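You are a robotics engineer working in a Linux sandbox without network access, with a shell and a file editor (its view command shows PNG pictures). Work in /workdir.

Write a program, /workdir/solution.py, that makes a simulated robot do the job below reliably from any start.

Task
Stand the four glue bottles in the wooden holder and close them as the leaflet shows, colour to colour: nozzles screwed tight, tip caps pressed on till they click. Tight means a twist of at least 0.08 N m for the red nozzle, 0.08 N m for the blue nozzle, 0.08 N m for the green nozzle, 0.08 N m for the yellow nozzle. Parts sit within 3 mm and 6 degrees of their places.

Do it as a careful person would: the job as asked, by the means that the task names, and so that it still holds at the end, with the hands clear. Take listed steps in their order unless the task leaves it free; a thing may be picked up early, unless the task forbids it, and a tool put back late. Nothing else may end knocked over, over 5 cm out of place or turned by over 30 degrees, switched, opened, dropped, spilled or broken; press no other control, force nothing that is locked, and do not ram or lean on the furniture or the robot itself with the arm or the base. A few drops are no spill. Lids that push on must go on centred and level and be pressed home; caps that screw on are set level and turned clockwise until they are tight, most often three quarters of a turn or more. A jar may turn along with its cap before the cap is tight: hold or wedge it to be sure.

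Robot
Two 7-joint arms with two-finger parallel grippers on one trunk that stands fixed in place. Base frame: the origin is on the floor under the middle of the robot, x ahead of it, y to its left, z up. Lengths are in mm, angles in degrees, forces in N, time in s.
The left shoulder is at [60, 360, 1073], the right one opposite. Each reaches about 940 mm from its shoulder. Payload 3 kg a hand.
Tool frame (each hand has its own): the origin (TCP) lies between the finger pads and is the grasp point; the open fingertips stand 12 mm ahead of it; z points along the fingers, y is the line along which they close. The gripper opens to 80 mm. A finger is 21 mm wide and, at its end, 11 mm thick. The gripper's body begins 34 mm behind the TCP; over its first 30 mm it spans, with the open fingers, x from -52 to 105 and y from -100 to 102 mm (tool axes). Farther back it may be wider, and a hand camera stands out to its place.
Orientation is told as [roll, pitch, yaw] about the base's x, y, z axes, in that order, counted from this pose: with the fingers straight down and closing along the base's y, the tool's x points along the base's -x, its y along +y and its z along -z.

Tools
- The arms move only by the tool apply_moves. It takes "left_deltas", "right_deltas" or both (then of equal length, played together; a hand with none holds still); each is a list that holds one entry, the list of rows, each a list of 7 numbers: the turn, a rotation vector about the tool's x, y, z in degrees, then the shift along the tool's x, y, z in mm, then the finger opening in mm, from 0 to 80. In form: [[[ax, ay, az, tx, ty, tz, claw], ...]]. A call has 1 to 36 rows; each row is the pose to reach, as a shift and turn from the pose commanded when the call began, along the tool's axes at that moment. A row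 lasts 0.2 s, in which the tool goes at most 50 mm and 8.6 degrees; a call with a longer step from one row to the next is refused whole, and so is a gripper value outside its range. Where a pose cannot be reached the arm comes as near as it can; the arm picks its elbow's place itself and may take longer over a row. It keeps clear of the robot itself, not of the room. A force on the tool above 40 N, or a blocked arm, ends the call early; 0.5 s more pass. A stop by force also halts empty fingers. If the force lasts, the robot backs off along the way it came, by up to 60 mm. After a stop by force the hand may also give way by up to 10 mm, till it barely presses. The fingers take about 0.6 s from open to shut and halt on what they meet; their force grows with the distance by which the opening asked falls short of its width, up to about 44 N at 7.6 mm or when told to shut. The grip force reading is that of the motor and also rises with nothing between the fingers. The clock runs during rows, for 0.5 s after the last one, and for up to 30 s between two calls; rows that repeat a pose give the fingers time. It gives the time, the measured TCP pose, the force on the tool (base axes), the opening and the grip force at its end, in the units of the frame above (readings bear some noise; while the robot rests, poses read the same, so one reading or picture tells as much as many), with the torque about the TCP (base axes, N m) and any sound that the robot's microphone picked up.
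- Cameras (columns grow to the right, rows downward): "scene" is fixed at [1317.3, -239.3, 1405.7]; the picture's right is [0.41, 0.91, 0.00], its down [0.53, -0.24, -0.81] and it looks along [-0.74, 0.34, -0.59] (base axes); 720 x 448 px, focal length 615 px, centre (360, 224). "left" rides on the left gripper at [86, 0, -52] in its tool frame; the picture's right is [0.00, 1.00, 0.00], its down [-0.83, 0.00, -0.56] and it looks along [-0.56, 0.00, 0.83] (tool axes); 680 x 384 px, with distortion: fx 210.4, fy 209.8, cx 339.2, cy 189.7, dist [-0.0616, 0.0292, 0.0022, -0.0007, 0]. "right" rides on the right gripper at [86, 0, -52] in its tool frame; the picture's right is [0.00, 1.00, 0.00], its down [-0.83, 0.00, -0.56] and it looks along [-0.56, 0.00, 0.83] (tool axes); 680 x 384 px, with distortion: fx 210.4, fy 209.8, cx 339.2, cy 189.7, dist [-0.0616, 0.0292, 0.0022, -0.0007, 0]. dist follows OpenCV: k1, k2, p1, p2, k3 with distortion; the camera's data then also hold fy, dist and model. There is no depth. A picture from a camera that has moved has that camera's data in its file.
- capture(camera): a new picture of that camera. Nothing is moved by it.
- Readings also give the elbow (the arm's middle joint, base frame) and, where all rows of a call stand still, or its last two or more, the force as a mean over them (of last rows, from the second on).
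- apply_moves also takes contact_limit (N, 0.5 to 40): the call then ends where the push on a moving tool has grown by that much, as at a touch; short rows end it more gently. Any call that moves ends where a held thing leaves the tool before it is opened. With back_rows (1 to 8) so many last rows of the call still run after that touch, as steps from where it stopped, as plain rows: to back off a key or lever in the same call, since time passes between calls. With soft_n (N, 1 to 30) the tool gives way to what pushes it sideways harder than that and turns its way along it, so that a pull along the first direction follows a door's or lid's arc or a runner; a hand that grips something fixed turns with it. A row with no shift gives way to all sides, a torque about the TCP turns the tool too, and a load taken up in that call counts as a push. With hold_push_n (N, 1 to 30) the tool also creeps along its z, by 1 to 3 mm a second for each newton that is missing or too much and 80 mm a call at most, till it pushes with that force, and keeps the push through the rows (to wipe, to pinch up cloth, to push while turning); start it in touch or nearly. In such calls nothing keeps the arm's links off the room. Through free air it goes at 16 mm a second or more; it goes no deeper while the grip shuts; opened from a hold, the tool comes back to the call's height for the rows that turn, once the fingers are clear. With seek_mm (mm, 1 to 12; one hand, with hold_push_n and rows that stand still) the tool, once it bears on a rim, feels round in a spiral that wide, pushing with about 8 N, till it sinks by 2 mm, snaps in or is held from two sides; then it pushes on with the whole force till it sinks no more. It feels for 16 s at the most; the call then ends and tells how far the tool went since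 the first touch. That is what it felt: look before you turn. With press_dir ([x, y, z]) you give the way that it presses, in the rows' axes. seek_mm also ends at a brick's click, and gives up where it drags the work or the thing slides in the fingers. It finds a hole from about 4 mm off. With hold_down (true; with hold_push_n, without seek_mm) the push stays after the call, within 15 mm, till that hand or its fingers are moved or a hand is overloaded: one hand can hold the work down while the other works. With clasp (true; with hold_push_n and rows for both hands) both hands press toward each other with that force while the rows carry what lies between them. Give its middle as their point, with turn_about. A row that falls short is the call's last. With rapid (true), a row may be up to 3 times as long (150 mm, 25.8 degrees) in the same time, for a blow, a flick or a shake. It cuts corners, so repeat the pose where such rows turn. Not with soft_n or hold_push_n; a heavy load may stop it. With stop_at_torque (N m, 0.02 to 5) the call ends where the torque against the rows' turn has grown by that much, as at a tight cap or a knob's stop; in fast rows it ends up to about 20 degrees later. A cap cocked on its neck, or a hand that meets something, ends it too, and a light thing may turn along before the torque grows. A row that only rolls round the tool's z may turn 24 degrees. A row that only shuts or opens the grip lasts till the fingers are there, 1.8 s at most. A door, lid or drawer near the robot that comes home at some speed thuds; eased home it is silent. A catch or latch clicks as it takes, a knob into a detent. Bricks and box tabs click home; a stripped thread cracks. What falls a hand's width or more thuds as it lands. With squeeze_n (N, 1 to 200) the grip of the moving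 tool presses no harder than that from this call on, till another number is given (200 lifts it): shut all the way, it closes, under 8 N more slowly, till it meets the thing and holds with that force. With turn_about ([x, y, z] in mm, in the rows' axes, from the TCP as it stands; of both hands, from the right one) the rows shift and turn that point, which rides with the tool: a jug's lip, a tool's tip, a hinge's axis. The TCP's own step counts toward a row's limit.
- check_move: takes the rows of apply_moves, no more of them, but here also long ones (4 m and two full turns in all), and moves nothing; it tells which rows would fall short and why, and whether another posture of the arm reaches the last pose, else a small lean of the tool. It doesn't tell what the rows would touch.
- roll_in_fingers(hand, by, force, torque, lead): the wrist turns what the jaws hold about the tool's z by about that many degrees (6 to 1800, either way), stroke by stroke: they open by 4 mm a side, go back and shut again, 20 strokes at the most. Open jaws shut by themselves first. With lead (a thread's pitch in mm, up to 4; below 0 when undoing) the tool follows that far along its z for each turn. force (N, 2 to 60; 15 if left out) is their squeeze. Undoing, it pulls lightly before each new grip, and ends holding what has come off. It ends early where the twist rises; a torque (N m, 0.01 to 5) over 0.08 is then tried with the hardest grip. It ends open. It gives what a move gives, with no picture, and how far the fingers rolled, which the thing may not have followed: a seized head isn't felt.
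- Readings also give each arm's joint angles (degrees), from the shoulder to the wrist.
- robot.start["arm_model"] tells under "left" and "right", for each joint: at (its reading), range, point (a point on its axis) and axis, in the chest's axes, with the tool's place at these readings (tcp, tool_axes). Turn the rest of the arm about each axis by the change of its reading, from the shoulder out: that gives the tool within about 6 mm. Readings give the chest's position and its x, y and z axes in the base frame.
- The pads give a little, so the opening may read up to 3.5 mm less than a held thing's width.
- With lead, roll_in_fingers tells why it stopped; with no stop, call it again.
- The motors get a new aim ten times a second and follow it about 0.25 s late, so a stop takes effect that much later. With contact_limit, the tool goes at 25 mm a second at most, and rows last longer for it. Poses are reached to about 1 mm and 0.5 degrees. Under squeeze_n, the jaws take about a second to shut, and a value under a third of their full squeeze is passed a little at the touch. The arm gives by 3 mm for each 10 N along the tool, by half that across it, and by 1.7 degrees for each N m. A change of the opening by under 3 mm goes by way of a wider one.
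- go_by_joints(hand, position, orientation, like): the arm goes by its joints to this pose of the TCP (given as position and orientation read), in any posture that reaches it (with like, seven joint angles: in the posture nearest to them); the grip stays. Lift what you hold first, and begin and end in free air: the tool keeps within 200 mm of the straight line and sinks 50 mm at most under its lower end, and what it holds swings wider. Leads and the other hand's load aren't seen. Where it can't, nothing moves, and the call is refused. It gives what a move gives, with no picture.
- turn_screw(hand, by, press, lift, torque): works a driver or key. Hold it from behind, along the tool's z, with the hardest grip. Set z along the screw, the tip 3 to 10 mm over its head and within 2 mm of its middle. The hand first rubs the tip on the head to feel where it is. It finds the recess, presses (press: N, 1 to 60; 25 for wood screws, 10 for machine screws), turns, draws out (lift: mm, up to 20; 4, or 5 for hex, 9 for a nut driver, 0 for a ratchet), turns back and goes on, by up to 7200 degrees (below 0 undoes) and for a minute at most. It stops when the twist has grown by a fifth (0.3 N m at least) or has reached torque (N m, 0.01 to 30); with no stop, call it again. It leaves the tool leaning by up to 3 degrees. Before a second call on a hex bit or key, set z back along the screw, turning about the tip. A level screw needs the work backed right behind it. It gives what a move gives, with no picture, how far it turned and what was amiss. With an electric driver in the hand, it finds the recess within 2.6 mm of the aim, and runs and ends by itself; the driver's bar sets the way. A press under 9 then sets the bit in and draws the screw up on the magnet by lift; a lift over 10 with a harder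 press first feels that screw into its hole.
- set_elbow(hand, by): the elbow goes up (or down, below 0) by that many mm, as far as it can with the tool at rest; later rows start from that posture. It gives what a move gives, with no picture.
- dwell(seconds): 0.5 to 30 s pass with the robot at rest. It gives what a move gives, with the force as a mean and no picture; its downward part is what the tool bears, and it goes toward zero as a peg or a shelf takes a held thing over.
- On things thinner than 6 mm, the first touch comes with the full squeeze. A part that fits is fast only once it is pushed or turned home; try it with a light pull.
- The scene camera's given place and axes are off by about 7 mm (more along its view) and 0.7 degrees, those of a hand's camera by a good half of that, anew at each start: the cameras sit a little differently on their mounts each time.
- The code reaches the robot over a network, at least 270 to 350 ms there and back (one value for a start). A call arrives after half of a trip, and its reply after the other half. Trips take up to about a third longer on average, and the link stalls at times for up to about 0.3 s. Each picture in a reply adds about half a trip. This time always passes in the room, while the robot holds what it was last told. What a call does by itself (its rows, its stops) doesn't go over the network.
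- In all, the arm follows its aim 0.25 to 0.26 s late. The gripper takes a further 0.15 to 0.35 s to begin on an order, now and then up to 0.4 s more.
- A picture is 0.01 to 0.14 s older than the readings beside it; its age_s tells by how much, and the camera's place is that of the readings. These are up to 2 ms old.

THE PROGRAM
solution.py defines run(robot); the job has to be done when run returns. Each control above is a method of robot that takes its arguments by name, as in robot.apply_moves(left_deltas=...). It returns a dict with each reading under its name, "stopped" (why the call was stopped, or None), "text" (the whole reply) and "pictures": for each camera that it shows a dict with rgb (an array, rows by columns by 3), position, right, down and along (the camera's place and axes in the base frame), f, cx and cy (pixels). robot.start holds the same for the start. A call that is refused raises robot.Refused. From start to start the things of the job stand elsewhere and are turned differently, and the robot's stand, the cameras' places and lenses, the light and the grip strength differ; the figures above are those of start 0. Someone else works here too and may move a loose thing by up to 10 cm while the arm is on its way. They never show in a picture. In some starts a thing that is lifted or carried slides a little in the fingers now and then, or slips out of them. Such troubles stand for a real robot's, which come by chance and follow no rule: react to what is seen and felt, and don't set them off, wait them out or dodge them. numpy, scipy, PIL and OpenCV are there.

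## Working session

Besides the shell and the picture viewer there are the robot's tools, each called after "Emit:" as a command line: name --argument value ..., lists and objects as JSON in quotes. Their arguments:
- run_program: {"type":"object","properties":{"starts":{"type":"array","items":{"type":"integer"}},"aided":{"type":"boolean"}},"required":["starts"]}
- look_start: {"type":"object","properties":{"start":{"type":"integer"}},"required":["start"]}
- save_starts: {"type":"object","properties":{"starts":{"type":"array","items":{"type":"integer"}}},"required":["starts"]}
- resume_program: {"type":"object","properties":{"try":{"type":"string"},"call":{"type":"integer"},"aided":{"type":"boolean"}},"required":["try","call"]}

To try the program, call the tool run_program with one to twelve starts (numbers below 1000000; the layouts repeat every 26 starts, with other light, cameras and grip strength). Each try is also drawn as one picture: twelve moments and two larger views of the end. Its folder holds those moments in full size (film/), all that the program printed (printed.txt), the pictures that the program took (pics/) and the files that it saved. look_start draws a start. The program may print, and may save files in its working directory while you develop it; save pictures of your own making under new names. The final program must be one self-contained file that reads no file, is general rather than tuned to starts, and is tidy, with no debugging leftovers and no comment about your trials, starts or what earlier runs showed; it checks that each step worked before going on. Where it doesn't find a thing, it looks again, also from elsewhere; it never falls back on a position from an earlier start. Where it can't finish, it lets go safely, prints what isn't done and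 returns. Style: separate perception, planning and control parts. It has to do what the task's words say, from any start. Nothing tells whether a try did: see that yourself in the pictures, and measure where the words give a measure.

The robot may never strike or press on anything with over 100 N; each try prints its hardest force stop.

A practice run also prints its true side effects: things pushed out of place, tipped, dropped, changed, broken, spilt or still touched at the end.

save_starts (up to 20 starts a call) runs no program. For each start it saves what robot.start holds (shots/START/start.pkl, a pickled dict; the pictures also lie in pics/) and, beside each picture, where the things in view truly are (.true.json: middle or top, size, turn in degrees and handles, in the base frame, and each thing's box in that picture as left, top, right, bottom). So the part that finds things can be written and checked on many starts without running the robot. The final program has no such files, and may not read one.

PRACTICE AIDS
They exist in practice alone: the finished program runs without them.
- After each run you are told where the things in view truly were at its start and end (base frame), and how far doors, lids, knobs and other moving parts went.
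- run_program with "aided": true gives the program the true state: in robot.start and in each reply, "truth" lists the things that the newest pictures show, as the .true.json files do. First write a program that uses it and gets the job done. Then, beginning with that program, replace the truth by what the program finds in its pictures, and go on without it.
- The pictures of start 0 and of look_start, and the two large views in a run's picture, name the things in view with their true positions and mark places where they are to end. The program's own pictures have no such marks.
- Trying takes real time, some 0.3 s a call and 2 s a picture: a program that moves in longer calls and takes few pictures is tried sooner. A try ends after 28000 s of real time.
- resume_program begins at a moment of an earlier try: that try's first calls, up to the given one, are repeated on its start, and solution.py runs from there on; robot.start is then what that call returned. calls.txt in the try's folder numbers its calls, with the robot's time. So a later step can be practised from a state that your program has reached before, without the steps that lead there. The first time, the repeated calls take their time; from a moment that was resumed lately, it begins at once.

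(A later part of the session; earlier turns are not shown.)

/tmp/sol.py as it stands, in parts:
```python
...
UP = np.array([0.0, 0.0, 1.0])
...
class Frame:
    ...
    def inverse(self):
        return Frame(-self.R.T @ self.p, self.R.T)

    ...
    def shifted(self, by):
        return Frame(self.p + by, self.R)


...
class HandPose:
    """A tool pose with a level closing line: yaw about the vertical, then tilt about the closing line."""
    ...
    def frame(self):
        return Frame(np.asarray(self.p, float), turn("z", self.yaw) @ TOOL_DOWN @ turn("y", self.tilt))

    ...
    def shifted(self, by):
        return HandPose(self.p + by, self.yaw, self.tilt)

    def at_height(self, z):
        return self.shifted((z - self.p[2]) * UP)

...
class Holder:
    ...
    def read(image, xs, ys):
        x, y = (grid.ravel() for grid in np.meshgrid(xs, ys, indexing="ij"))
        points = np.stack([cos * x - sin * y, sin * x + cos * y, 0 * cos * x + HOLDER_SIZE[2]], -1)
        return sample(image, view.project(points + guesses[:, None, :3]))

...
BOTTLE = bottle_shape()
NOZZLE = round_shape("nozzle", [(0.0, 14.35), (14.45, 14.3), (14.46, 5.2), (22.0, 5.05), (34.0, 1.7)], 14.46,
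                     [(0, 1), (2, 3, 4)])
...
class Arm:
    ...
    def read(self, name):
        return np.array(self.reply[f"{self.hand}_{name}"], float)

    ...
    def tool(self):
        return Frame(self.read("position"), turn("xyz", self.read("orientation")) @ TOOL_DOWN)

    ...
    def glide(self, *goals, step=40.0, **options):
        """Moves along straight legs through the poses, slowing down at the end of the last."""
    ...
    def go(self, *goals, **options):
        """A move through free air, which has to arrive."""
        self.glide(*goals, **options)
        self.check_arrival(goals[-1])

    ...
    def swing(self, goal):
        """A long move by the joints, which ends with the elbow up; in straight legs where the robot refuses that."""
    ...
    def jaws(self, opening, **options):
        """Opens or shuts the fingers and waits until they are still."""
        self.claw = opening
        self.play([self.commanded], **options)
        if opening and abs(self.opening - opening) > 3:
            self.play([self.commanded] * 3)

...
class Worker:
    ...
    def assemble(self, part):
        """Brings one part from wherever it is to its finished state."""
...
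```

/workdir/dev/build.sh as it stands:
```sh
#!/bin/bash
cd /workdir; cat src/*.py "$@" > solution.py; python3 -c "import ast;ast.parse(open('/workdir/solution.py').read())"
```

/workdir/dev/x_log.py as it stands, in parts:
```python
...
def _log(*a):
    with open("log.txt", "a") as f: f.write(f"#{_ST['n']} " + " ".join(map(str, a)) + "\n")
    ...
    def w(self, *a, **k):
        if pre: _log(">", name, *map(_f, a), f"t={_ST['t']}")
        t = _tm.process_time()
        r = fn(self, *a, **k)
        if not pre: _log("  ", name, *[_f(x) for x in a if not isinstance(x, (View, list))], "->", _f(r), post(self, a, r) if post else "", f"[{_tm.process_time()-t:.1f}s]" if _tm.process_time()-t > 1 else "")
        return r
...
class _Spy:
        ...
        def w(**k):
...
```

Emit:
run_program --starts '[5,1,8,13]' --aided true

```text
start 5: the program ran to its end; ended at 879 s after 312 calls; force stops 0; side effects: none; picture: runs/015_start5/film.png
truly, at the start (base frame, mm): red-labelled glue bottle middle [772.0, 41.0, 793.0], turned 129.0 degrees; blue-labelled glue bottle middle [562.0, 15.0, 793.0], turned -60.0 degrees; green-labelled glue bottle middle [682.0, 306.0, 793.0], turned -20.0 degrees; yellow-labelled glue bottle middle [601.0, 305.0, 793.0], turned 36.0 degrees; red nozzle middle [530.0, 240.0, 757.0], turned -47.0 degrees; red tip cap middle [766.0, 325.0, 752.0], turned 14.0 degrees; blue nozzle middle [796.0, 253.0, 757.0], turned -51.0 degrees; blue tip cap middle [687.0, 50.0, 752.0], turned -155.0 degrees; green nozzle middle [542.0, 83.0, 757.0], turned 89.0 degrees; green tip cap middle [443.0, 236.0, 752.0], turned -151.0 degrees; yellow nozzle middle [660.0, -28.0, 757.0], turned -164.0 degrees; yellow tip cap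 middle [715.0, -28.0, 752.0], turned -112.0 degrees; glue bottle leaflet middle [656.0, 500.0, 873.0], turned 2.0 degrees
truly, at the end (base frame, mm): red-labelled glue bottle middle [520.0, 159.0, 801.0], turned 90.0 degrees; blue-labelled glue bottle middle [583.0, 159.0, 801.0], turned -89.0 degrees; green-labelled glue bottle middle [647.0, 160.0, 801.0], turned 89.0 degrees; yellow-labelled glue bottle middle [712.0, 160.0, 801.0], turned 90.0 degrees; red nozzle middle [520.0, 159.0, 861.0], turned -32.0 degrees; red tip cap middle [520.0, 159.0, 871.0], turned 15.0 degrees; blue nozzle middle [583.0, 159.0, 861.0], turned -50.0 degrees; blue tip cap middle [583.0, 159.0, 871.0], turned -153.0 degrees; green nozzle middle [647.0, 160.0, 861.0], turned 88.0 degrees; green tip cap middle [647.0, 160.0, 871.0], turned -167.0 degrees; yellow nozzle middle [712.0, 160.0, 861.0], turned -163.0 degrees; yellow tip cap middle [712.0, 160.0, 871.0], turned -109.0 degrees
All four bottles stand closed in the holder.

start 1: the program ran to its end; ended at 902 s after 341 calls; force stops 0; side effects: none; picture: runs/015_start1/film.png
truly, at the start (base frame, mm): red-labelled glue bottle middle [687.0, 166.0, 793.0], turned -135.0 degrees; blue-labelled glue bottle middle [594.0, 179.0, 793.0], turned -99.0 degrees; green-labelled glue bottle middle [835.0, -46.0, 793.0], turned -116.0 degrees; yellow-labelled glue bottle middle [727.0, 101.0, 793.0], turned -127.0 degrees; red nozzle middle [494.0, 9.0, 757.0], turned 152.0 degrees; red tip cap middle [485.0, -58.0, 752.0], turned 172.0 degrees; blue nozzle middle [711.0, -211.0, 757.0], turned 1.0 degrees; blue tip cap middle [580.0, -72.0, 752.0], turned 122.0 degrees; green nozzle middle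 [637.0, 226.0, 757.0], turned 128.0 degrees; green tip cap middle [625.0, -134.0, 752.0], turned 170.0 degrees; yellow nozzle middle [777.0, 14.0, 757.0], turned 84.0 degrees; yellow tip cap middle [562.0, -162.0, 752.0], turned -50.0 degrees; glue bottle leaflet middle [943.0, 231.0, 873.0], turned -44.0 degrees; white pouch bundle middle [764.0, -276.0, 748.0], turned -42.0 degrees
truly, at the end (base frame, mm): red-labelled glue bottle middle [586.0, 64.0, 801.0], turned -135.0 degrees; blue-labelled glue bottle middle [631.0, 19.0, 801.0], turned 46.0 degrees; green-labelled glue bottle middle [676.0, -27.0, 801.0], turned -134.0 degrees; yellow-labelled glue bottle middle [721.0, -71.0, 801.0], turned -135.0 degrees; red nozzle middle [586.0, 64.0, 861.0], turned 151.0 degrees; red tip cap middle [586.0, 64.0, 871.0], turned 172.0 degrees; blue nozzle middle [631.0, 19.0, 861.0], turned 1.0 degrees; blue tip cap middle [631.0, 19.0, 871.0], turned 92.0 degrees; green nozzle middle [676.0, -27.0, 861.0], turned 132.0 degrees; green tip cap middle [676.0, -27.0, 871.0], turned -164.0 degrees; yellow nozzle middle [777.0, 14.0, 757.0], turned 84.0 degrees; yellow tip cap middle [562.0, -162.0, 752.0], turned -50.0 degrees
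Setback: the fingers met something over the yellow nozzle.
Setback: the fingers met something over the yellow nozzle.
Setback: the fingers met something over the yellow nozzle.
Setback: the fingers met something over the yellow nozzle.
Setback: the fingers met something over the yellow nozzle.
Not done: yellow nozzle, yellow tip cap.

start 8: the program ran to its end; ended at 681 s after 263 calls; force stops 0; side effects: none; picture: runs/015_start8/film.png
truly, at the start (base frame, mm): red-labelled glue bottle middle [705.0, 28.0, 793.0], turned -70.0 degrees; blue-labelled glue bottle middle [423.0, 251.0, 793.0], turned 122.0 degrees; green-labelled glue bottle middle [669.0, 246.0, 793.0], turned -162.0 degrees; yellow-labelled glue bottle middle [687.0, 368.0, 793.0], turned 62.0 degrees; red nozzle middle [420.0, 366.0, 757.0], turned 59.0 degrees; red tip cap middle [628.0, 30.0, 752.0], turned -151.0 degrees; blue nozzle middle [793.0, 241.0, 757.0], turned -149.0 degrees; blue tip cap middle [788.0, 82.0, 752.0], turned 52.0 degrees; green nozzle middle [588.0, 360.0, 757.0], turned 55.0 degrees; green tip cap middle [483.0, 32.0, 752.0], turned 113.0 degrees; yellow nozzle middle [814.0, 145.0, 757.0], turned -109.0 degrees; yellow tip cap middle [406.0, 150.0, 752.0], turned 18.0 degrees; glue bottle leaflet middle [637.0, 524.0, 873.0], turned -2.0 degrees
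truly, at the end (base frame, mm): red-labelled glue bottle middle [633.0, 43.0, 755.0], turned -117.0 degrees; blue-labelled glue bottle middle [583.0, 161.0, 801.0], turned 90.0 degrees; green-labelled glue bottle middle [647.0, 159.0, 801.0], turned -89.0 degrees; yellow-labelled glue bottle middle [711.0, 160.0, 801.0], turned 91.0 degrees; red nozzle middle [420.0, 366.0, 757.0], turned 59.0 degrees; red tip cap middle [580.0, -25.0, 752.0], turned 61.0 degrees; blue nozzle middle [583.0, 161.0, 861.0], turned -134.0 degrees; blue tip cap middle [583.0, 161.0, 871.0], turned 52.0 degrees; green nozzle middle [647.0, 159.0, 861.0], turned 41.0 degrees; green tip cap middle [647.0, 159.0, 871.0], turned 98.0 degrees; yellow nozzle middle [711.0, 160.0, 861.0], turned -107.0 degrees; yellow tip cap middle [711.0, 160.0, 871.0], turned 3.0 degrees
Setback: the right hand did not arrive (stopped in row 6 (right hand): the held thing left the tool; the commanded pose is now the measured one).
Setback: there is no way to grasp the red bottle.
Setback: there is no way to grasp the red bottle.
Setback: there is no way to grasp the red bottle.
Setback: there is no way to grasp the red bottle.
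Not done: red bottle, red nozzle, red tip cap.

start 13: the program ran to its end; ended at 856 s after 317 calls; force stops 0; side effects: none; picture: runs/015_start13/film.png
truly, at the start (base frame, mm): red-labelled glue bottle middle [580.0, 180.0, 793.0], turned 116.0 degrees; blue-labelled glue bottle middle [471.0, 222.0, 793.0], turned 162.0 degrees; green-labelled glue bottle middle [767.0, -45.0, 793.0], turned -75.0 degrees; yellow-labelled glue bottle middle [571.0, -83.0, 793.0], turned 22.0 degrees; red nozzle middle [508.0, -11.0, 757.0], turned -35.0 degrees; red tip cap middle [684.0, 153.0, 752.0], turned 41.0 degrees; blue nozzle middle [642.0, 209.0, 757.0], turned 38.0 degrees; blue tip cap middle [753.0, 107.0, 752.0], turned 47.0 degrees; green nozzle middle [669.0, -80.0, 757.0], turned -44.0 degrees; green tip cap middle [407.0, -64.0, 752.0], turned -82.0 degrees; yellow nozzle middle [469.0, 148.0, 757.0], turned 159.0 degrees; yellow tip cap middle [381.0, -19.0, 752.0], turned 152.0 degrees; glue bottle leaflet middle [563.0, 416.0, 873.0], turned 3.0 degrees; white pouch bundle middle [835.0, -55.0, 748.0], turned 3.0 degrees; pink pouch bundle middle [835.0, 215.0, 748.0], turned 2.0 degrees
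truly, at the end (base frame, mm): red-labelled glue bottle middle [468.0, 60.0, 801.0], turned 91.0 degrees; blue-labelled glue bottle middle [533.0, 60.0, 801.0], turned 91.0 degrees; green-labelled glue bottle middle [597.0, 60.0, 801.0], turned -90.0 degrees; yellow-labelled glue bottle middle [661.0, 59.0, 801.0], turned 91.0 degrees; red nozzle middle [468.0, 60.0, 861.0], turned -4.0 degrees; red tip cap middle [468.0, 60.0, 871.0], turned 30.0 degrees; blue nozzle middle [533.0, 60.0, 861.0], turned -6.0 degrees; blue tip cap middle [533.0, 60.0, 871.0], turned 50.0 degrees; green nozzle middle [597.0, 60.0, 861.0], turned -44.0 degrees; green tip cap middle [597.0, 60.0, 871.0], turned -81.0 degrees; yellow nozzle middle [661.0, 59.0, 861.0], turned 173.0 degrees; yellow tip cap middle [661.0, 59.0, 871.0], turned 178.0 degrees
All four bottles stand closed in the holder.
```

```bash
cd /workdir; grep -n "assemble red nozzle" runs/015_start5/log.txt; awk '/assemble red nozzle/{f=1} f' runs/015_start5/log.txt | cut -c1-200 | sed -n '1,50p;125,175p'
```

```text
118:#101 > assemble red nozzle t=235.6
#101 > assemble red nozzle t=235.6
#101    carrying -> (1.7,left,GH[530. 240. 756.]y255t-22.5w29)  [1.1s]
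#105    look left [529.7 240.  801.1] q [   7.   22.    4.  135.   42.   32. -132.]
#105    refit red nozzle F[530. 240. 739.]y35l0.0 4.0 -> fit F[529.7 237.2 739. ]y35l0.0 a0.84 n73 TRUE 530 240 740 y-47 t0 
#105    carrying -> (1.5,left,GH[529.7 237.2 756. ]y255t-22.5w29)  [1.0s]
#105 > grip left red nozzle GH[529.7 237.2 756. ]y255t-22.5w29 t=247.5
#106    settle H[529.7 237.2 793. ]y255t-22.5 1.2 -> None | [528.7 237.6 793.5] F[-1.  -0.4 -0.1] op44.6 gf0.1   
#107    lower 756.0 3.0 5.0 -> False | [529.8 237.1 755.9] F[-0.5  0.3  0.4] op44.6 gf0.0   
#108    jaws 0.0 -> None | [529.8 237.1 755.9] F[-0.1 -0.7  0.1] op28.1 gf25.5   
#109 > set_on t=258.4
#113    look left [519.5 159.3 886.6] q [  13.    9.    8.  140.   42.   30. -106.]
#113    in_hand red nozzle F[ 6.6 -0.  15.6]y43l157.6 -> F[ 7.1  0.  14.2]y43l158.7 world F[519.6 160.5 870.8]y49l1.0 TRUE 519 162 871 y-32 t0 
#113    refit red bottle F[519.2 159.5 747. ]y89l0.0 1.2 0.0 -> fit F[520.  159.4 747. ]y91l0.0 a0.63 n100 TRUE 519 160 748 y90 t0 
#113    measure_seat red nozzle -> F[520.  159.4 849. ]y91l0.0  
#115    settle H[520.  157.9 872.8]y-91t-21.3 0.5 -> None | [519.7 157.8 872. ] F[ 0.5 -0.7 -0.7] op28.1 gf25.9   
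#116    lower 860.8 1.5 5.0 -> True | [519.9 157.7 865.6] F[-0.7 -0.2  0.8] op28.1 gf25.8  stopped in row 7  
#117    jaws 44.0 -> None | [519.9 157.6 865.6] F[ 0.4  0.9 -0.2] op44.4 gf0.1   
#118 > screw_tight red nozzle t=273.0
#122    look left [520.7 160.7 910.3] q [ 23.   7.   0. 137.   0.  36. -45.]
#122    refit red bottle F[520.  159.4 747. ]y91l0.0 1.2 0.0 -> fit F[519.9 160.6 747. ]y89l0.0 a0.73 n48 TRUE 520 161 748 y90 t0 
#122    refit red nozzle F[519.9 160.6 849. ]y89l0.0 0.5 3.0 -> fit F[520.  160.6 849.6]y89l0.0 a0.94 n70 TRUE 520 161 850 y-32 t0 
#125    settle H[520.  160.6 886.1]y-69t0.0 0.6 -> None | [519.6 160.5 886.3] F[ 0.1 -0.4 -0.1] op44.4 gf0.1   
#126    lower 866.1 3.0 5.0 -> False | [520.4 161.3 865.6] F[-0.5 -0.1 -0.3] op44.4 gf0.1   
#127    roll text: {'stopped': 'the twist at the wrist rose to the torque asked for', 'time_s': 348.5, 'fingers rolled': 726.0, 'strokes': 7}
#127    roll 1100.0 -> (726.0,the twist at the wrist rose to the torque asked for) | [518.8 159.3 860.2] F[1.  0.3 0. ] op44.1 gf0.1  the twist at the wrist rose to the torque asked for 
#128    jaws 44 -> None | [518.8 159.3 860.2] F[-0.2 -1.   0.3] op44.1 gf0.0   
#130    look left [518.5 159.1 905. ] q [ 17.   7.   6. 137.  -1.  36.  -2.]
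#130    refit red bottle F[519.9 160.6 747. ]y89l0.0 1.2 0.0 -> fit F[519.3 158.8 747. ]y91l0.0 a0.78 n81 TRUE 519 159 748 y91 t0 
#130    refit red nozzle F[519.3 158.8 849.6]y91l0.0 0.5 3.0 -> fit F[519.4 159.2 843.8]y91l0.0 a0.96 n73 TRUE 519 159 844 y-32 t0 
#130 > assemble blue nozzle t=351.5
#130    carrying -> (0.2,left,GH[796.6 253.3 755.5]y0t0.0w29)  
#134    look left [796.8 254.6 799.6] q [ 9. 55. -1. 74.  2. 51.  8.]
#134    refit blue nozzle F[796.6 253.3 739. ]y25l0.0 4.0 -> fit F[797.2 252.8 739. ]y25l0.0 a0.92 n75 TRUE 796 253 740 y-51 t0 
#134    carrying -> (0.2,left,GH[797.2 252.8 755.5]y0t0.0w29)  
#134 > grip left blue nozzle GH[797.2 252.8 755.5]y0t0.0w29 t=359.0
#135    settle H[797.2 252.8 792.5]y0t0.0 1.2 -> None | [796.4 253.7 791.7] F[-1.  -0.3  0.4] op44.1 gf0.1   
#136    lower 755.5 3.0 5.0 -> False | [797.1 253.3 756.1] F[0.1 0.1 0.7] op44.1 gf0.1   
#137    jaws 0.0 -> None | [797.1 253.3 756.1] F[-0.1 -0.3  0.1] op27.9 gf25.7   
#138 > set_on t=369.3
#142    look left [581.9 159.1 883.8] q [ 19.  18.   2. 125.  -1.  37.  22.]
#142    in_hand blue nozzle F[-0.1  0.  17.1]y155l179.9 -> F[ 0.8 -0.1 16. ]y155l179.5 world F[581.1 159.1 867.8]y25l0.5 TRUE 581 159 868 y-51 t0 
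#142    refit blue bottle F[583.  159.8 747. ]y91l0.0 1.2 0.0 -> fit F[583.1 160.3 747. ]y90l0.0 a0.69 n132 TRUE 583 160 748 y-90 t0 
#142    measure_seat blue nozzle -> F[583.1 160.3 849. ]y90l0.0  
#143    settle H[584.  160.4 873. ]y1t0.5 0.5 -> None | [583.7 160.5 872.9] F[-0.2 -0.2 -0.4] op27.9 gf25.4   
#144    lower 861.0 1.5 5.0 -> True | [584.1 160.2 865.7] F[ 0.2 -0.3  0. ] op27.9 gf25.5  stopped in row 7  
#145    jaws 44.0 -> None | [584.2 160.2 865.7] F[ 0.1  0.  -0.2] op43.8 gf0.1   
#146 > screw_tight blue nozzle t=383.6
#150    look left [582.6 159.4 910.1] q [ 20.  15.   2. 125.  -1.  40. -44.]
#150    refit blue bottle F[583.1 160.3 747. ]y90l0.0 1.2 0.0 -> fit F[581.9 160.8 747. ]y88l0.0 a0.76 n51 TRUE 582 161 748 y-90 t0 
#150    refit blue nozzle F[581.9 160.8 849. ]y88l0.0 0.5 3.0 -> fit F[582.2 160.6 849.3]y88l0.0 a0.94 n79 TRUE 582 161 850 y-50 t0 
#232    jaws 0.0 -> None | [766.6 326.1 755.1] F[0.6 0.3 0.2] op15.9 gf44.1   
#233 > set_on t=720.2
#237    look left [518.7 158.4 911.1] q [ 19.   7.   5. 137.  -1.  36.  85.]
#237    in_hand red tip cap F[-0.7 -0.1 16.1]y-138l179.7 -> F[-0.1 -0.1 15.7]y-138l179.6 world F[518.8 158.4 895.4]y19l0.5 TRUE 518 158 896 y15 t0 
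#237    refit red bottle F[519.3 158.8 747. ]y91l0.0 1.2 0.0 -> fit F[519.5 159.4 747. ]y91l0.0 a0.84 n50 TRUE 519 159 748 y91 t0 
#237    refit red nozzle F[519.5 159.4 843.8]y91l0.0 0.5 3.0 -> fit F[519.5 159.8 843.2]y91l0.0 a0.84 n77 TRUE 519 159 844 y-32 t0 
#237    measure_seat red tip cap -> F[519.5 159.8 859.2]y91l0.0  
#240    settle H[519.4 159.7 896.8]y61t-0.3 0.5 -> None | [519.6 159.9 897.4] F[ 0.  -0.6  0.2] op15.9 gf43.6   
#241    lower 870.8 1.5 5.0 -> True | [520.  159.7 875. ] F[0.1 0.6 1. ] op15.9 gf43.8  stopped in row 18 
#242    !! apply_moves t 738.9 snap stopped in row 8 (left hand): the force on the tool changed by as much as was asked; the commanded pose now lies on the row's line, as far along as the tool got
#242    lower 863.0 1.0 14.0 -> True | [520.7 159.7 873.9] F[-0.6  0.7  0.5] op15.9 gf44.0 snap stopped in row 8  
#243    jaws 32.0 -> None | [520.3 158.6 874. ] F[0.  0.3 0.1] op32.0 gf0.0   
#245    look left [519.2 157.7 919.8] q [ 23.   6.   0. 137.  -1.  37.  85.]
#245    refit red bottle F[519.5 159.4 747. ]y91l0.0 1.2 0.0 -> fit F[519.8 159.  747. ]y90l0.0 a0.84 n50 TRUE 520 159 748 y90 t0 
#245    refit red nozzle F[519.8 159.  843.2]y90l0.0 0.5 3.0 -> fit F[519.7 159.3 843.6]y90l0.0 a1.00 n34 TRUE 520 159 844 y-32 t0 
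#245    refit red tip cap F[519.7 159.3 859.2]y90l0.0 0.5 3.0 -> fit F[519.7 159.4 858.5]y90l0.0 a0.71 n31 TRUE 520 159 859 y15 t0 
#245 > assemble blue tip cap t=742.3
#245    carrying -> (0.4,left,GH[686.8  50.  755. ]y60t0.0w16)  
#249    look left [687.2  48.9 799.7] q [26. 47.  1. 89. -1. 44. 87.]
#249    refit blue tip cap F[686.8  50.  739. ]y33l0.0 4.0 -> fit F[687.2  51.3 739. ]y33l0.0 a1.00 n47 TRUE 687 50 740 y-155 t0 
#249    carrying -> (0.4,left,GH[687.2  51.3 755. ]y60t0.0w16)  
#249 > grip left blue tip cap GH[687.2  51.3 755. ]y60t0.0w16 t=749.5
#250    settle H[687.2  51.3 792. ]y60t0.0 1.2 -> None | [687.   51.3 792.2] F[ 0.7  0.7 -0.9] op32.0 gf0.0   
#251    lower 755.0 3.0 5.0 -> False | [686.   51.1 755. ] F[ 0.4 -0.2 -0.1] op32.0 gf0.1   
#252    jaws 0.0 -> None | [687.3  50.9 755.1] F[-0.1  0.5 -0.1] op16.0 gf44.2   
#253 > set_on t=758.5
#257    look left [584.1 159.9 911.2] q [ 22.  15.  -1. 124.   1.  41.  81.]
#257    in_hand blue tip cap F[-0.8  0.  16. ]y-152l179.8 -> F[-0.9 -0.  15.9]y-152l178.6 world F[584.5 160.7 895.3]y33l1.2 TRUE 584 159 896 y-153 t0 
#257    refit blue bottle F[582.6 160.7 747. ]y91l0.0 1.2 0.0 -> fit F[583.9 160.4 747. ]y91l0.0 a0.80 n50 TRUE 583 160 748 y-89 t0 
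#257    refit blue nozzle F[583.9 160.4 844.4]y91l0.0 0.5 3.0 -> fit F[583.7 160.8 843.3]y91l0.0 a0.86 n74 TRUE 583 160 844 y-50 t0 
#257    measure_seat blue tip cap -> F[583.7 160.8 859.3]y91l0.0  
#262    settle H[583.5 160.3 897.3]y61t1.4 0.5 -> None | [584.3 159.5 897.5] F[-0.3  0.1  0.4] op16.0 gf44.2   
#263    lower 871.3 1.5 5.0 -> True | [584.5 160.6 874.8] F[-0.7  0.9  1.3] op16.0 gf44.4  stopped in row 18 
#264    !! apply_moves t 780.6 snap stopped in row 10 (left hand): the force on the tool changed by as much as was asked; the commanded pose now lies on the row's line, as far along as the tool got
#264    lower 862.8 1.0 14.0 -> True | [585.2 160.4 873.9] F[-0.1  0.  -0.2] op16.0 gf44.1 snap stopped in row 10 
#265    jaws 32.0 -> None | [584.6 159.5 874.1] F[-0.2  0.7 -0.8] op32.0 gf0.0   
#267    look left [583.  158.2 917.5] q [ 21.  14.  -1. 124.   2.  42.  80.]
#267    refit blue bottle F[583.9 160.4 747. ]y91l0.0 1.2 0.0 -> fit F[583.4 159.2 747. ]y90l0.0 a0.82 n49 TRUE 583 159 748 y-89 t0 
#267    refit blue nozzle F[583.4 159.2 843.3]y90l0.0 0.5 3.0 -> fit F[583.4 159.3 843.6]y90l0.0 a1.00 n34 TRUE 583 159 844 y-50 t0 
#267    refit blue tip cap F[583.4 159.3 859.3]y90l0.0 0.5 3.0 -> fit F[583.3 159.5 858.2]y90l0.0 a0.72 n32 TRUE 583 159 859 y-153 t0 
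#267 > assemble green tip cap t=784.0
#267    carrying -> (0.9,right,GH[442.7 235.7 755. ]y-15t0.0w16)  [1.5s]
#272    look right [442.7 234.5 799.4] q [56. 48.  1. 87. -1. 44. 73.]
#272    refit green tip cap F[442.7 235.7 739. ]y-27l0.0 4.0 -> fit F[443.1 235.7 739. ]y-27l0.0 a1.00 n47 TRUE 443 236 740 y-151 t0 
#272    carrying -> (0.5,right,GH[443.1 235.7 755. ]y-15t0.0w16)  
#272 > grip right green tip cap GH[443.1 235.7 755. ]y-15t0.0w16 t=796.1
#273    settle H[443.1 235.7 792. ]y-15t0.0 1.2 -> None | [443.1 235.8 792.9] F[-0.2  0.1  0.2] op32.1 gf0.1   
#274    lower 755.0 3.0 5.0 -> False | [443.2 235.5 755.3] F[ 0.1  0.2 -0.7] op32.1 gf0.1   
#275    jaws 0.0 -> None | [443.3 235.6 755.2] F[ 0.4 -0.5 -0.6] op16.3 gf44.3   
#276 > set_on t=805.2
#280    look right [646.4 160.8 908.3] q [42. 56. -1. 55.  1. 69. 73.]
```

```bash
cd /workdir; awk '/assemble yellow nozzle/{f=1} f' runs/015_start1/log.txt | cut -c1-200 | sed -n '1,32p'; echo; awk '/assemble red bottle/{f=1} f' runs/015_start8/log.txt | cut -c1-200 | sed -n '1,20p';  awk '/seek red bottle/{f=1} f' runs/015_start8/log.txt | cut -c1-200 | sed -n '1,16p'; grep -h "REFUSED" runs/015*/log.txt | cut -c1-400 | head
```

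```text
#198 > assemble yellow nozzle t=580.9
#198    carrying -> (2.1,left,GH[777.7  13.9 756.8]y195t7.5w29)  [2.0s]
#202    look left [777.8  14.1 801.5] q [  25.   64.    3.   58.  -10.   52. -134.]
#202    refit yellow nozzle F[777.7  13.9 740.3]y25l0.0 4.0 -> fit F[776.   13.9 740.3]y25l0.0 a0.93 n72 TRUE 777 14 740 y84 t0 
#202    carrying -> (2.4,left,GH[776.   13.9 756.8]y195t7.5w29)  [2.3s]
#202 > grip left yellow nozzle GH[776.   13.9 756.8]y195t7.5w29 t=590.2
#203    settle H[776.   13.9 793.8]y195t7.5 1.2 -> None | [775.7  13.9 794. ] F[-0.2  0.7 -0.4] op43.9 gf0.0   
#204    lower 756.8 3.0 5.0 -> True | [776.8  14.  785.9] F[ 0.4 -0.2 -0.3] op43.9 gf0.0  stopped in row 5  
#204 PRINT Setback: the fingers met something over the yellow nozzle.
#204 > recover t=596.4
#205 > assemble yellow nozzle t=598.2
#205 > seek yellow nozzle t=598.2
#208    look left [721.7  40.1 950.1] q [27. 50. -2. 59.  1. 81. -1.]
#211    look left [775.4  13.8 929.2] q [  24.   49.    4.   68.   -6.   53. -167.]
#214    look left [758.6  22.6 970.6] q [ 30.  52.  -3.  54.  -8.  75. -81.]
#214    refit yellow nozzle F[775.8  13.8 740.3]y23l0.0 4.0 -> fit F[776.7  13.9 740.3]y23l0.0 a0.67 n140 TRUE 777 14 740 y84 t0 
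#214    refit yellow nozzle F[775.6  19.7 754.7]y-84l90.0 4.0 -> fit F[775.7  20.3 754.7]y-75l90.0 a0.39 n135 TRUE 777 14 740 y84 t0 
#214    refit yellow nozzle F[776.3  22.  760.3]y101l123.0 4.0 -> fit F[778.3  20.3 760.3]y82l123.0 a0.51 n126 TRUE 777 14 740 y84 t0 
#214    find yellow nozzle [776.   13.9 740.3] 280.0 -> True TRUE 777 14 740 y84 t0 
#214    carrying -> (2.3,left,GH[776.7  13.9 756.8]y195t7.5w29)  [2.7s]
#217    look left [776.7  13.8 801.7] q [  25.   64.    3.   58.  -10.   52. -133.]
#217    refit yellow nozzle F[776.7  13.9 740.3]y23l0.0 4.0 -> fit F[775.8  14.  740.3]y23l0.0 a0.95 n73 TRUE 777 14 740 y84 t0 
#217    carrying -> (2.4,left,GH[775.8  14.  756.8]y195t7.5w29)  [3.1s]
#217 > grip left yellow nozzle GH[775.8  14.  756.8]y195t7.5w29 t=625.4
#218    settle H[775.8  14.  793.8]y195t7.5 1.2 -> None | [775.8  14.5 794.1] F[0.5 0.4 0.5] op43.9 gf0.1   
#219    lower 756.8 3.0 5.0 -> True | [776.8  14.  785.4] F[-0.5  0.6 -0.3] op43.9 gf0.0  stopped in row 6  
#219 PRINT Setback: the fingers met something over the yellow nozzle.
#219 > recover t=632.6
#220 > assemble yellow nozzle t=634.5
#220 > seek yellow nozzle t=634.5
#223    look left [721.3  39.8 950. ] q [27. 50. -2. 59.  1. 81. -0.]
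#226    look left [775.9  13.8 930.1] q [  25.   49.    2.   67.   -4.   54. -167.]

#26 > assemble red bottle t=42.4
#26    carrying -> (0.1,right,GH[705.   27.6 825.4]y-250t0.0w30)  
#29    look right [704.4  27.5 870.2] q [ 31.  50.   0.  72.  -0.  58. -78.]
#29    refit red bottle F[705.   27.6 739.4]y110l0.0 4.0 -> fit F[705.   28.5 739.4]y109l0.0 a0.66 n124 TRUE 705 28 740 y-70 t0 
#29    carrying -> (0.0,right,GH[705.   28.5 825.4]y-251t0.0w30)  
#29 > grip right red bottle GH[705.   28.5 825.4]y-251t0.0w30 t=74.0
#30    settle H[705.   28.5 862.4]y-251t0.0 1.2 -> None | [704.8  28.4 862.5] F[-0.3 -0.7 -0.4] op45.1 gf0.2   
#31    lower 825.4 3.0 5.0 -> False | [704.9  28.9 825.8] F[-0.2 -1.2 -0.6] op45.1 gf0.0   
#32    jaws 0.0 -> None | [704.6  28.9 825.8] F[0.5 0.4 0. ] op29.1 gf33.0   
#33 > set_on t=82.6
#34    !! apply_moves t 84.7 None stopped in row 6 (right hand): the held thing left the tool; the commanded pose is now the measured one
#34 PRINT Setback: the right hand did not arrive (stopped in row 6 (right hand): the held thing left the tool; the commanded pose is now the measured one).
#34 > recover t=84.7
#35    jaws 45.0 -> None | [705.   27.6 970.9] F[ 1.   0.3 -0.7] op44.6 gf0.1   
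#36 > assemble blue bottle t=88.4
#36    carrying -> (0.1,right,GH[422.9 251.5 825.4]y-237t0.0w30)  
#39    look right [421.5 252.8 870.4] q [ 57.  42.   3.  87.  -3.  52. -62.]
#39    refit blue bottle F[422.9 251.5 739.4]y123l0.0 4.0 -> fit F[424.2 252.3 739.4]y119l0.0 a0.53 n124 TRUE 423 251 740 y122 t0 
#39    carrying -> (0.1,right,GH[424.2 252.3 825.4]y-241t0.0w30)  
#39 > grip right blue bottle GH[424.2 252.3 825.4]y-241t0.0w30 t=91.6
#102 > seek red bottle t=217.0
#105    look left [704.9  28.  949.4] q [27. 47.  0. 64. -0. 79.  0.]
#107    look left [705.1  27.2 929.5] q [  25.   35.    3.   92.   -6.   43. -166.]
#109    look left [704.8  27.2 969.1] q [ 30.  38.   0.  78. -11.  66. -78.]
#109    refit red bottle F[646.3  40.3 739.4]y153l0.0 4.0 -> fit F[648.8  39.1 739.4]y149l0.0 a0.25 n367 TRUE 633 43 740 y-117 t90 
#109    refit red bottle F[680.9  21.2 754.2]y-118l90.0 4.0 -> fit F[680.2  18.9 754.2]y-117l90.0 a0.86 n519 TRUE 633 43 740 y-117 t90 
#109    refit red bottle F[594.4   1.4 767.9]y52l90.0 4.0 -> fit F[594.2   2.5 767.9]y53l90.0 a0.16 n378 TRUE 633 43 740 y-117 t90 
#109    find red bottle [704.9  27.6 739.4] 280.0 -> True TRUE 633 43 740 y-117 t90 
#109    carrying -> (inf,None,None)  
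#109    carrying -> (inf,None,None)  
#109 PRINT Setback: there is no way to grasp the red bottle.
#109 > recover t=230.8
#110 > assemble red bottle t=234.7
#110    carrying -> (inf,None,None)  
#110    carrying -> (inf,None,None)  
#110 PRINT Setback: there is no way to grasp the red bottle.
```

View /workdir/runs/015_start1/film.png

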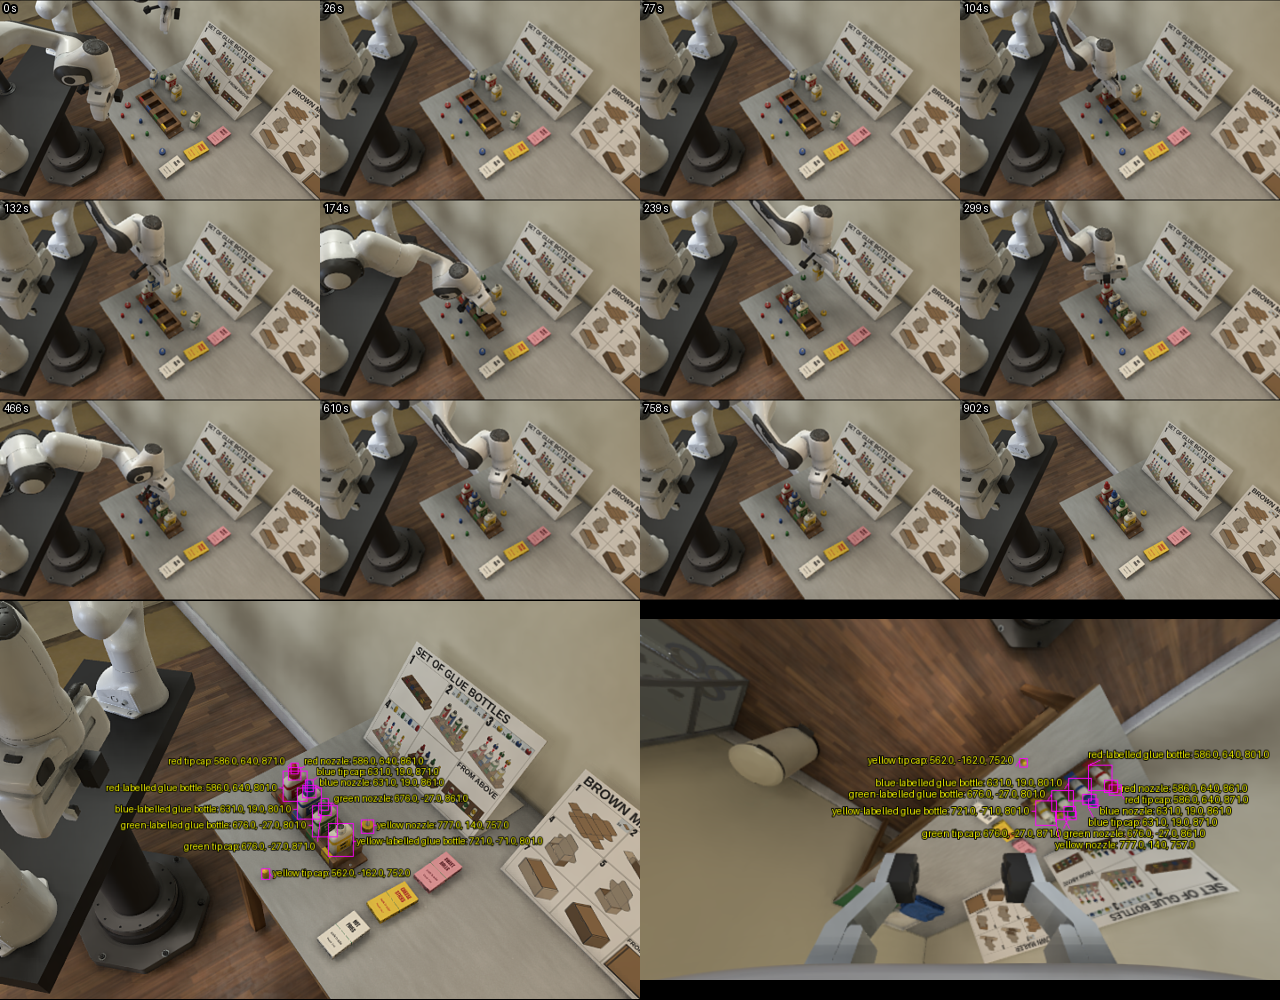

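```bash
cd /workdir; cat > dev/x_probe2.py <<'EOF'

_MAX_SETBACKS = 4
_work = work_through
def work_through(w):
    S = w.scene
    if np.linalg.norm(S.parts[BOTTLE, "red"].frame.p[:2] - (772, 41)) > 5:
        return _work(w)
    w.assemble(S.parts[BOTTLE, "red"]); n = S.parts[NOZZLE, "red"]; w.assemble(n)
    L = w.arms[0]; tip = n.frame.p * (1, 1, 0) + 878 * UP
    L.jaws(0.0)
    def probe(yaw, px, py):
        pose = HandPose(np.zeros(3), yaw)
        pose = pose.shifted(tip - pose.frame((px, py, 0)))
        L.go(L.pose.at_height(856), pose.at_height(856), pose.at_height(847))
        s = L.glide(L.pose.at_height(793 if abs(px) < 45 and abs(py) < 80 else 780), step=4.0, contact_limit=3.0)
        _log("PROBE", yaw, px, py, L.tool.inverse(tip), bool(s), L.read("joint angles").round())
    for yaw, grid in ((0, [(x, y) for y in (-95, -75, -55, -40, -30, 30, 40, 55, 75, 95) for x in (-36, -48, -60)] + [(-58, 0), (-70, 0)]),
                      (-180, [(x, y) for y in (-90, -60, -40, -25, 25, 40, 60, 90) for x in (36, 48, 64)] + [(x, 0) for x in (40, 55, 70, 85, 100, 108, 120)] + [(90, 18), (90, -18)]),
                      (-90, [(x, y) for y in (-104, -116) for x in (-25, 0, 25)] + [(0, -35), (0, -45), (12, -55), (-12, -55), (20, -55), (-20, -55)]),
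                      (90, [(x, y) for y in (104, 116) for x in (-25, 0, 25)])):
        for k, (px, py) in enumerate(grid):
            if k % 10 == 0:
                L.go(L.pose.at_height(930)); L.swing(HandPose(np.array([470, 160, 930.]), yaw))
                pose = HandPose(np.zeros(3), yaw); L.go(pose.shifted(tip - pose.frame((px, py, 0))).at_height(930))
            try:
                if yaw in (-90, 90) and False: pass
                probe(yaw, px, py)
            except Trouble as t: _log("PROBE trouble", yaw, px, py, t)
    L.go(L.pose.at_height(930))
EOF
python3 - <<'EOF'
# tool y for yaw -90 is base +x; the tip must lie on the holder side of the TCP: py>0 for yaw -90, py<0 for yaw 90
s=open('/workdir/dev/x_probe2.py').read()
s=s.replace("(-90, [(x, y) for y in (-104","(90, [(x, y) for y in (-104").replace("(90, [(x, y) for y in (104","(-90, [(x, y) for y in (104")
s=s.replace("L.go(L.pose.at_height(856), pose.at_height(856), pose.at_height(847))","L.go(L.pose.at_height(862), pose.at_height(862), pose.at_height(858 if abs(px) < 30 and abs(py) < 90 else 847))")
open('/workdir/dev/x_probe2.py','w').write(s)
EOF
dev/build.sh dev/x_log.py dev/x_probe2.py
```

```text
(no output)
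```

Emit:
run_program --starts '[5,14,15,16,17,18,19,20,21,22,23,24]' --aided true

```text
start 5: the simulator could not run this start; take another

start 14: the program did not end by itself; ended at 44 s after 26 calls; force stops 0; side effects: none; picture: runs/016_start14/film.png
truly, at the start (base frame, mm): red-labelled glue bottle middle [578.0, 240.0, 793.0], turned 28.0 degrees; blue-labelled glue bottle middle [486.0, 194.0, 793.0], turned 54.0 degrees; green-labelled glue bottle middle [746.0, 191.0, 793.0], turned -136.0 degrees; yellow-labelled glue bottle middle [650.0, -75.0, 793.0], turned -80.0 degrees; red nozzle middle [435.0, 131.0, 757.0], turned 178.0 degrees; red tip cap middle [770.0, -62.0, 752.0], turned 32.0 degrees; blue nozzle middle [538.0, -112.0, 757.0], turned -138.0 degrees; blue tip cap middle [809.0, -88.0, 752.0], turned -83.0 degrees; green nozzle middle [715.0, -90.0, 757.0], turned 7.0 degrees; green tip cap middle [464.0, -18.0, 752.0], turned -110.0 degrees; yellow nozzle middle [619.0, 169.0, 757.0], turned 79.0 degrees; yellow tip cap middle [528.0, -38.0, 752.0], turned 39.0 degrees; glue bottle leaflet middle [615.0, 404.0, 873.0], turned 0.0 degrees; pink pouch bundle middle [885.0, 215.0, 748.0], turned 2.0 degrees
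truly, at the end (base frame, mm): red-labelled glue bottle middle [578.0, 240.0, 793.0], turned 28.0 degrees; blue-labelled glue bottle middle [486.0, 194.0, 793.0], turned 54.0 degrees; green-labelled glue bottle middle [746.0, 191.0, 793.0], turned -136.0 degrees; yellow-labelled glue bottle middle [650.0, -75.0, 793.0], turned -80.0 degrees; red nozzle middle [435.0, 131.0, 757.0], turned 178.0 degrees; red tip cap middle [770.0, -62.0, 752.0], turned 32.0 degrees; blue nozzle middle [538.0, -112.0, 757.0], turned -138.0 degrees; blue tip cap middle [809.0, -88.0, 752.0], turned -83.0 degrees; green nozzle middle [715.0, -90.0, 757.0], turned 7.0 degrees; green tip cap middle [464.0, -18.0, 752.0], turned -110.0 degrees; yellow nozzle middle [619.0, 169.0, 757.0], turned 79.0 degrees; yellow tip cap middle [528.0, -38.0, 752.0], turned 39.0 degrees; glue bottle leaflet middle [615.0, 404.0, 873.0], turned 0.0 degrees; yellow pouch bundle middle [885.0, 80.0, 748.0], turned -4.0 degrees; white pouch bundle middle [885.0, -55.0, 748.0], turned 3.0 degrees; pink pouch bundle middle [885.0, 215.0, 748.0], turned 2.0 degrees

start 15: the simulator could not run this start; take another

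start 16: the simulator could not run this start; take another

start 17: the simulator could not run this start; take another

start 18: the simulator could not run this start; take another

start 19: the simulator could not run this start; take another

start 20: the simulator could not run this start; take another

start 21: the simulator could not run this start; take another

start 22: the simulator could not run this start; take another

start 23: the simulator could not run this start; take another

start 24: the simulator could not run this start; take another
```

```bash
free -m; cat /sys/fs/cgroup/memory.max /sys/fs/cgroup/memory.peak /sys/fs/cgroup/memory.events 2>/dev/null; df -h /workdir /tmp; cd /workdir; ls runs | tail -14; for d in runs/016*; do echo $d $(ls $d | tr '\n' ' ') $(wc -l < $d/log.txt); done; tail -3 runs/016_start14/log.txt; cat runs/016_start14/printed.txt; ps aux | head -20; dmesg 2>/dev/null | tail -5
```

```text
               total        used        free      shared  buff/cache   available
Mem:            3987         331        3712          13         134        3656
Swap:              0           0           0
Filesystem      Size  Used Avail Use% Mounted on
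/dev/vda        252G  1.8G   80G   3% /
/dev/vda        252G  1.8G   80G   3% /
015_start5
015_start8
016_start14
016_start15
016_start16
016_start17
016_start18
016_start19
016_start20
016_start21
016_start22
016_start23
016_start24
016_start5
runs/016_start14 calls.txt film film.png log.txt looks.pkl pics printed.txt solution.py 30
runs/016_start15 log.txt looks.pkl pics printed.txt solution.py 32
runs/016_start16 log.txt looks.pkl pics printed.txt solution.py 30
runs/016_start17 log.txt looks.pkl pics printed.txt solution.py 35
runs/016_start18 log.txt looks.pkl pics printed.txt solution.py 30
runs/016_start19 log.txt looks.pkl pics printed.txt solution.py 30
runs/016_start20 log.txt looks.pkl pics printed.txt solution.py 36
runs/016_start21 log.txt looks.pkl pics printed.txt solution.py 30
runs/016_start22 log.txt looks.pkl pics printed.txt solution.py 32
runs/016_start23 log.txt looks.pkl pics printed.txt solution.py 36
runs/016_start24 log.txt looks.pkl pics printed.txt solution.py 36
runs/016_start5 log.txt looks.pkl pics printed.txt solution.py 30
#26    find yellow nozzle [614.9  59.8 739.5] 480.0 -> True TRUE 619 169 740 y79 t0 [1.4s]
#26    refit red tip cap F[770.4 -62.9 739.5]y-9l0.0 4.0 -> fit F[770.  -63.3 739.5]y-9l0.0 a0.80 n363 TRUE 770 -62 740 y32 t0 
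#26    find red tip cap [614.9  59.8 739.5] 480.0 -> True TRUE 770 -62 740 y32 t0 
USER       PID %CPU %MEM    VSZ   RSS TTY      STAT START   TIME COMMAND
root         1  0.5  0.3  68060 13404 ?        S<Ll 08:37   0:57 /process_api --firecracker-init --addr 0.0.0.0:2024 --max-ws-buffer-size 32768 --block-local-connections --log-vsock-port 5002 --control-vsock-port 5001 --listen-vsock-port 2024 --tcp-readiness-only --auth-required
root         2  0.0  0.0      0     0 ?        S    08:37   0:00 [kthreadd]
root         3  0.0  0.0      0     0 ?        S    08:37   0:00 [pool_workqueue_release]
root         4  0.0  0.0      0     0 ?        I<   08:37   0:00 [kworker/R-rcu_gp]
root         5  0.0  0.0      0     0 ?        I<   08:37   0:00 [kworker/R-sync_wq]
root         6  0.0  0.0      0     0 ?        I<   08:37   0:00 [kworker/R-kvfree_rcu_reclaim]
root         7  0.0  0.0      0     0 ?        I<   08:37   0:00 [kworker/R-slub_flushwq]
root         8  0.0  0.0      0     0 ?        I<   08:37   0:00 [kworker/R-netns]
root        10  0.0  0.0      0     0 ?        I<   08:37   0:00 [kworker/0:0H-events_highpri]
root        12  0.0  0.0      0     0 ?        I    08:37   0:00 [kworker/u8:0-events_unbound]
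root        13  0.0  0.0      0     0 ?        I<   08:37   0:00 [kworker/R-mm_percpu_wq]
root        14  0.0  0.0      0     0 ?        S    08:37   0:00 [ksoftirqd/0]
root        15  0.0  0.0      0     0 ?        I    08:37   0:01 [rcu_preempt]
root        16  0.0  0.0      0     0 ?        S    08:37   0:00 [rcu_exp_par_gp_kthread_worker/0]
root        17  0.0  0.0      0     0 ?        S    08:37   0:00 [rcu_exp_gp_kthread_worker]
root        18  0.0  0.0      0     0 ?        S    08:37   0:00 [migration/0]
root        19  0.0  0.0      0     0 ?        I<   08:37   0:00 [kworker/R-vmap_drain]
root        20  0.0  0.0      0     0 ?        I<   08:37   0:00 [kworker/R-vmap_drain_helpers]
root        21  0.0  0.0      0     0 ?        S    08:37   0:00 [cpuhp/0]
```

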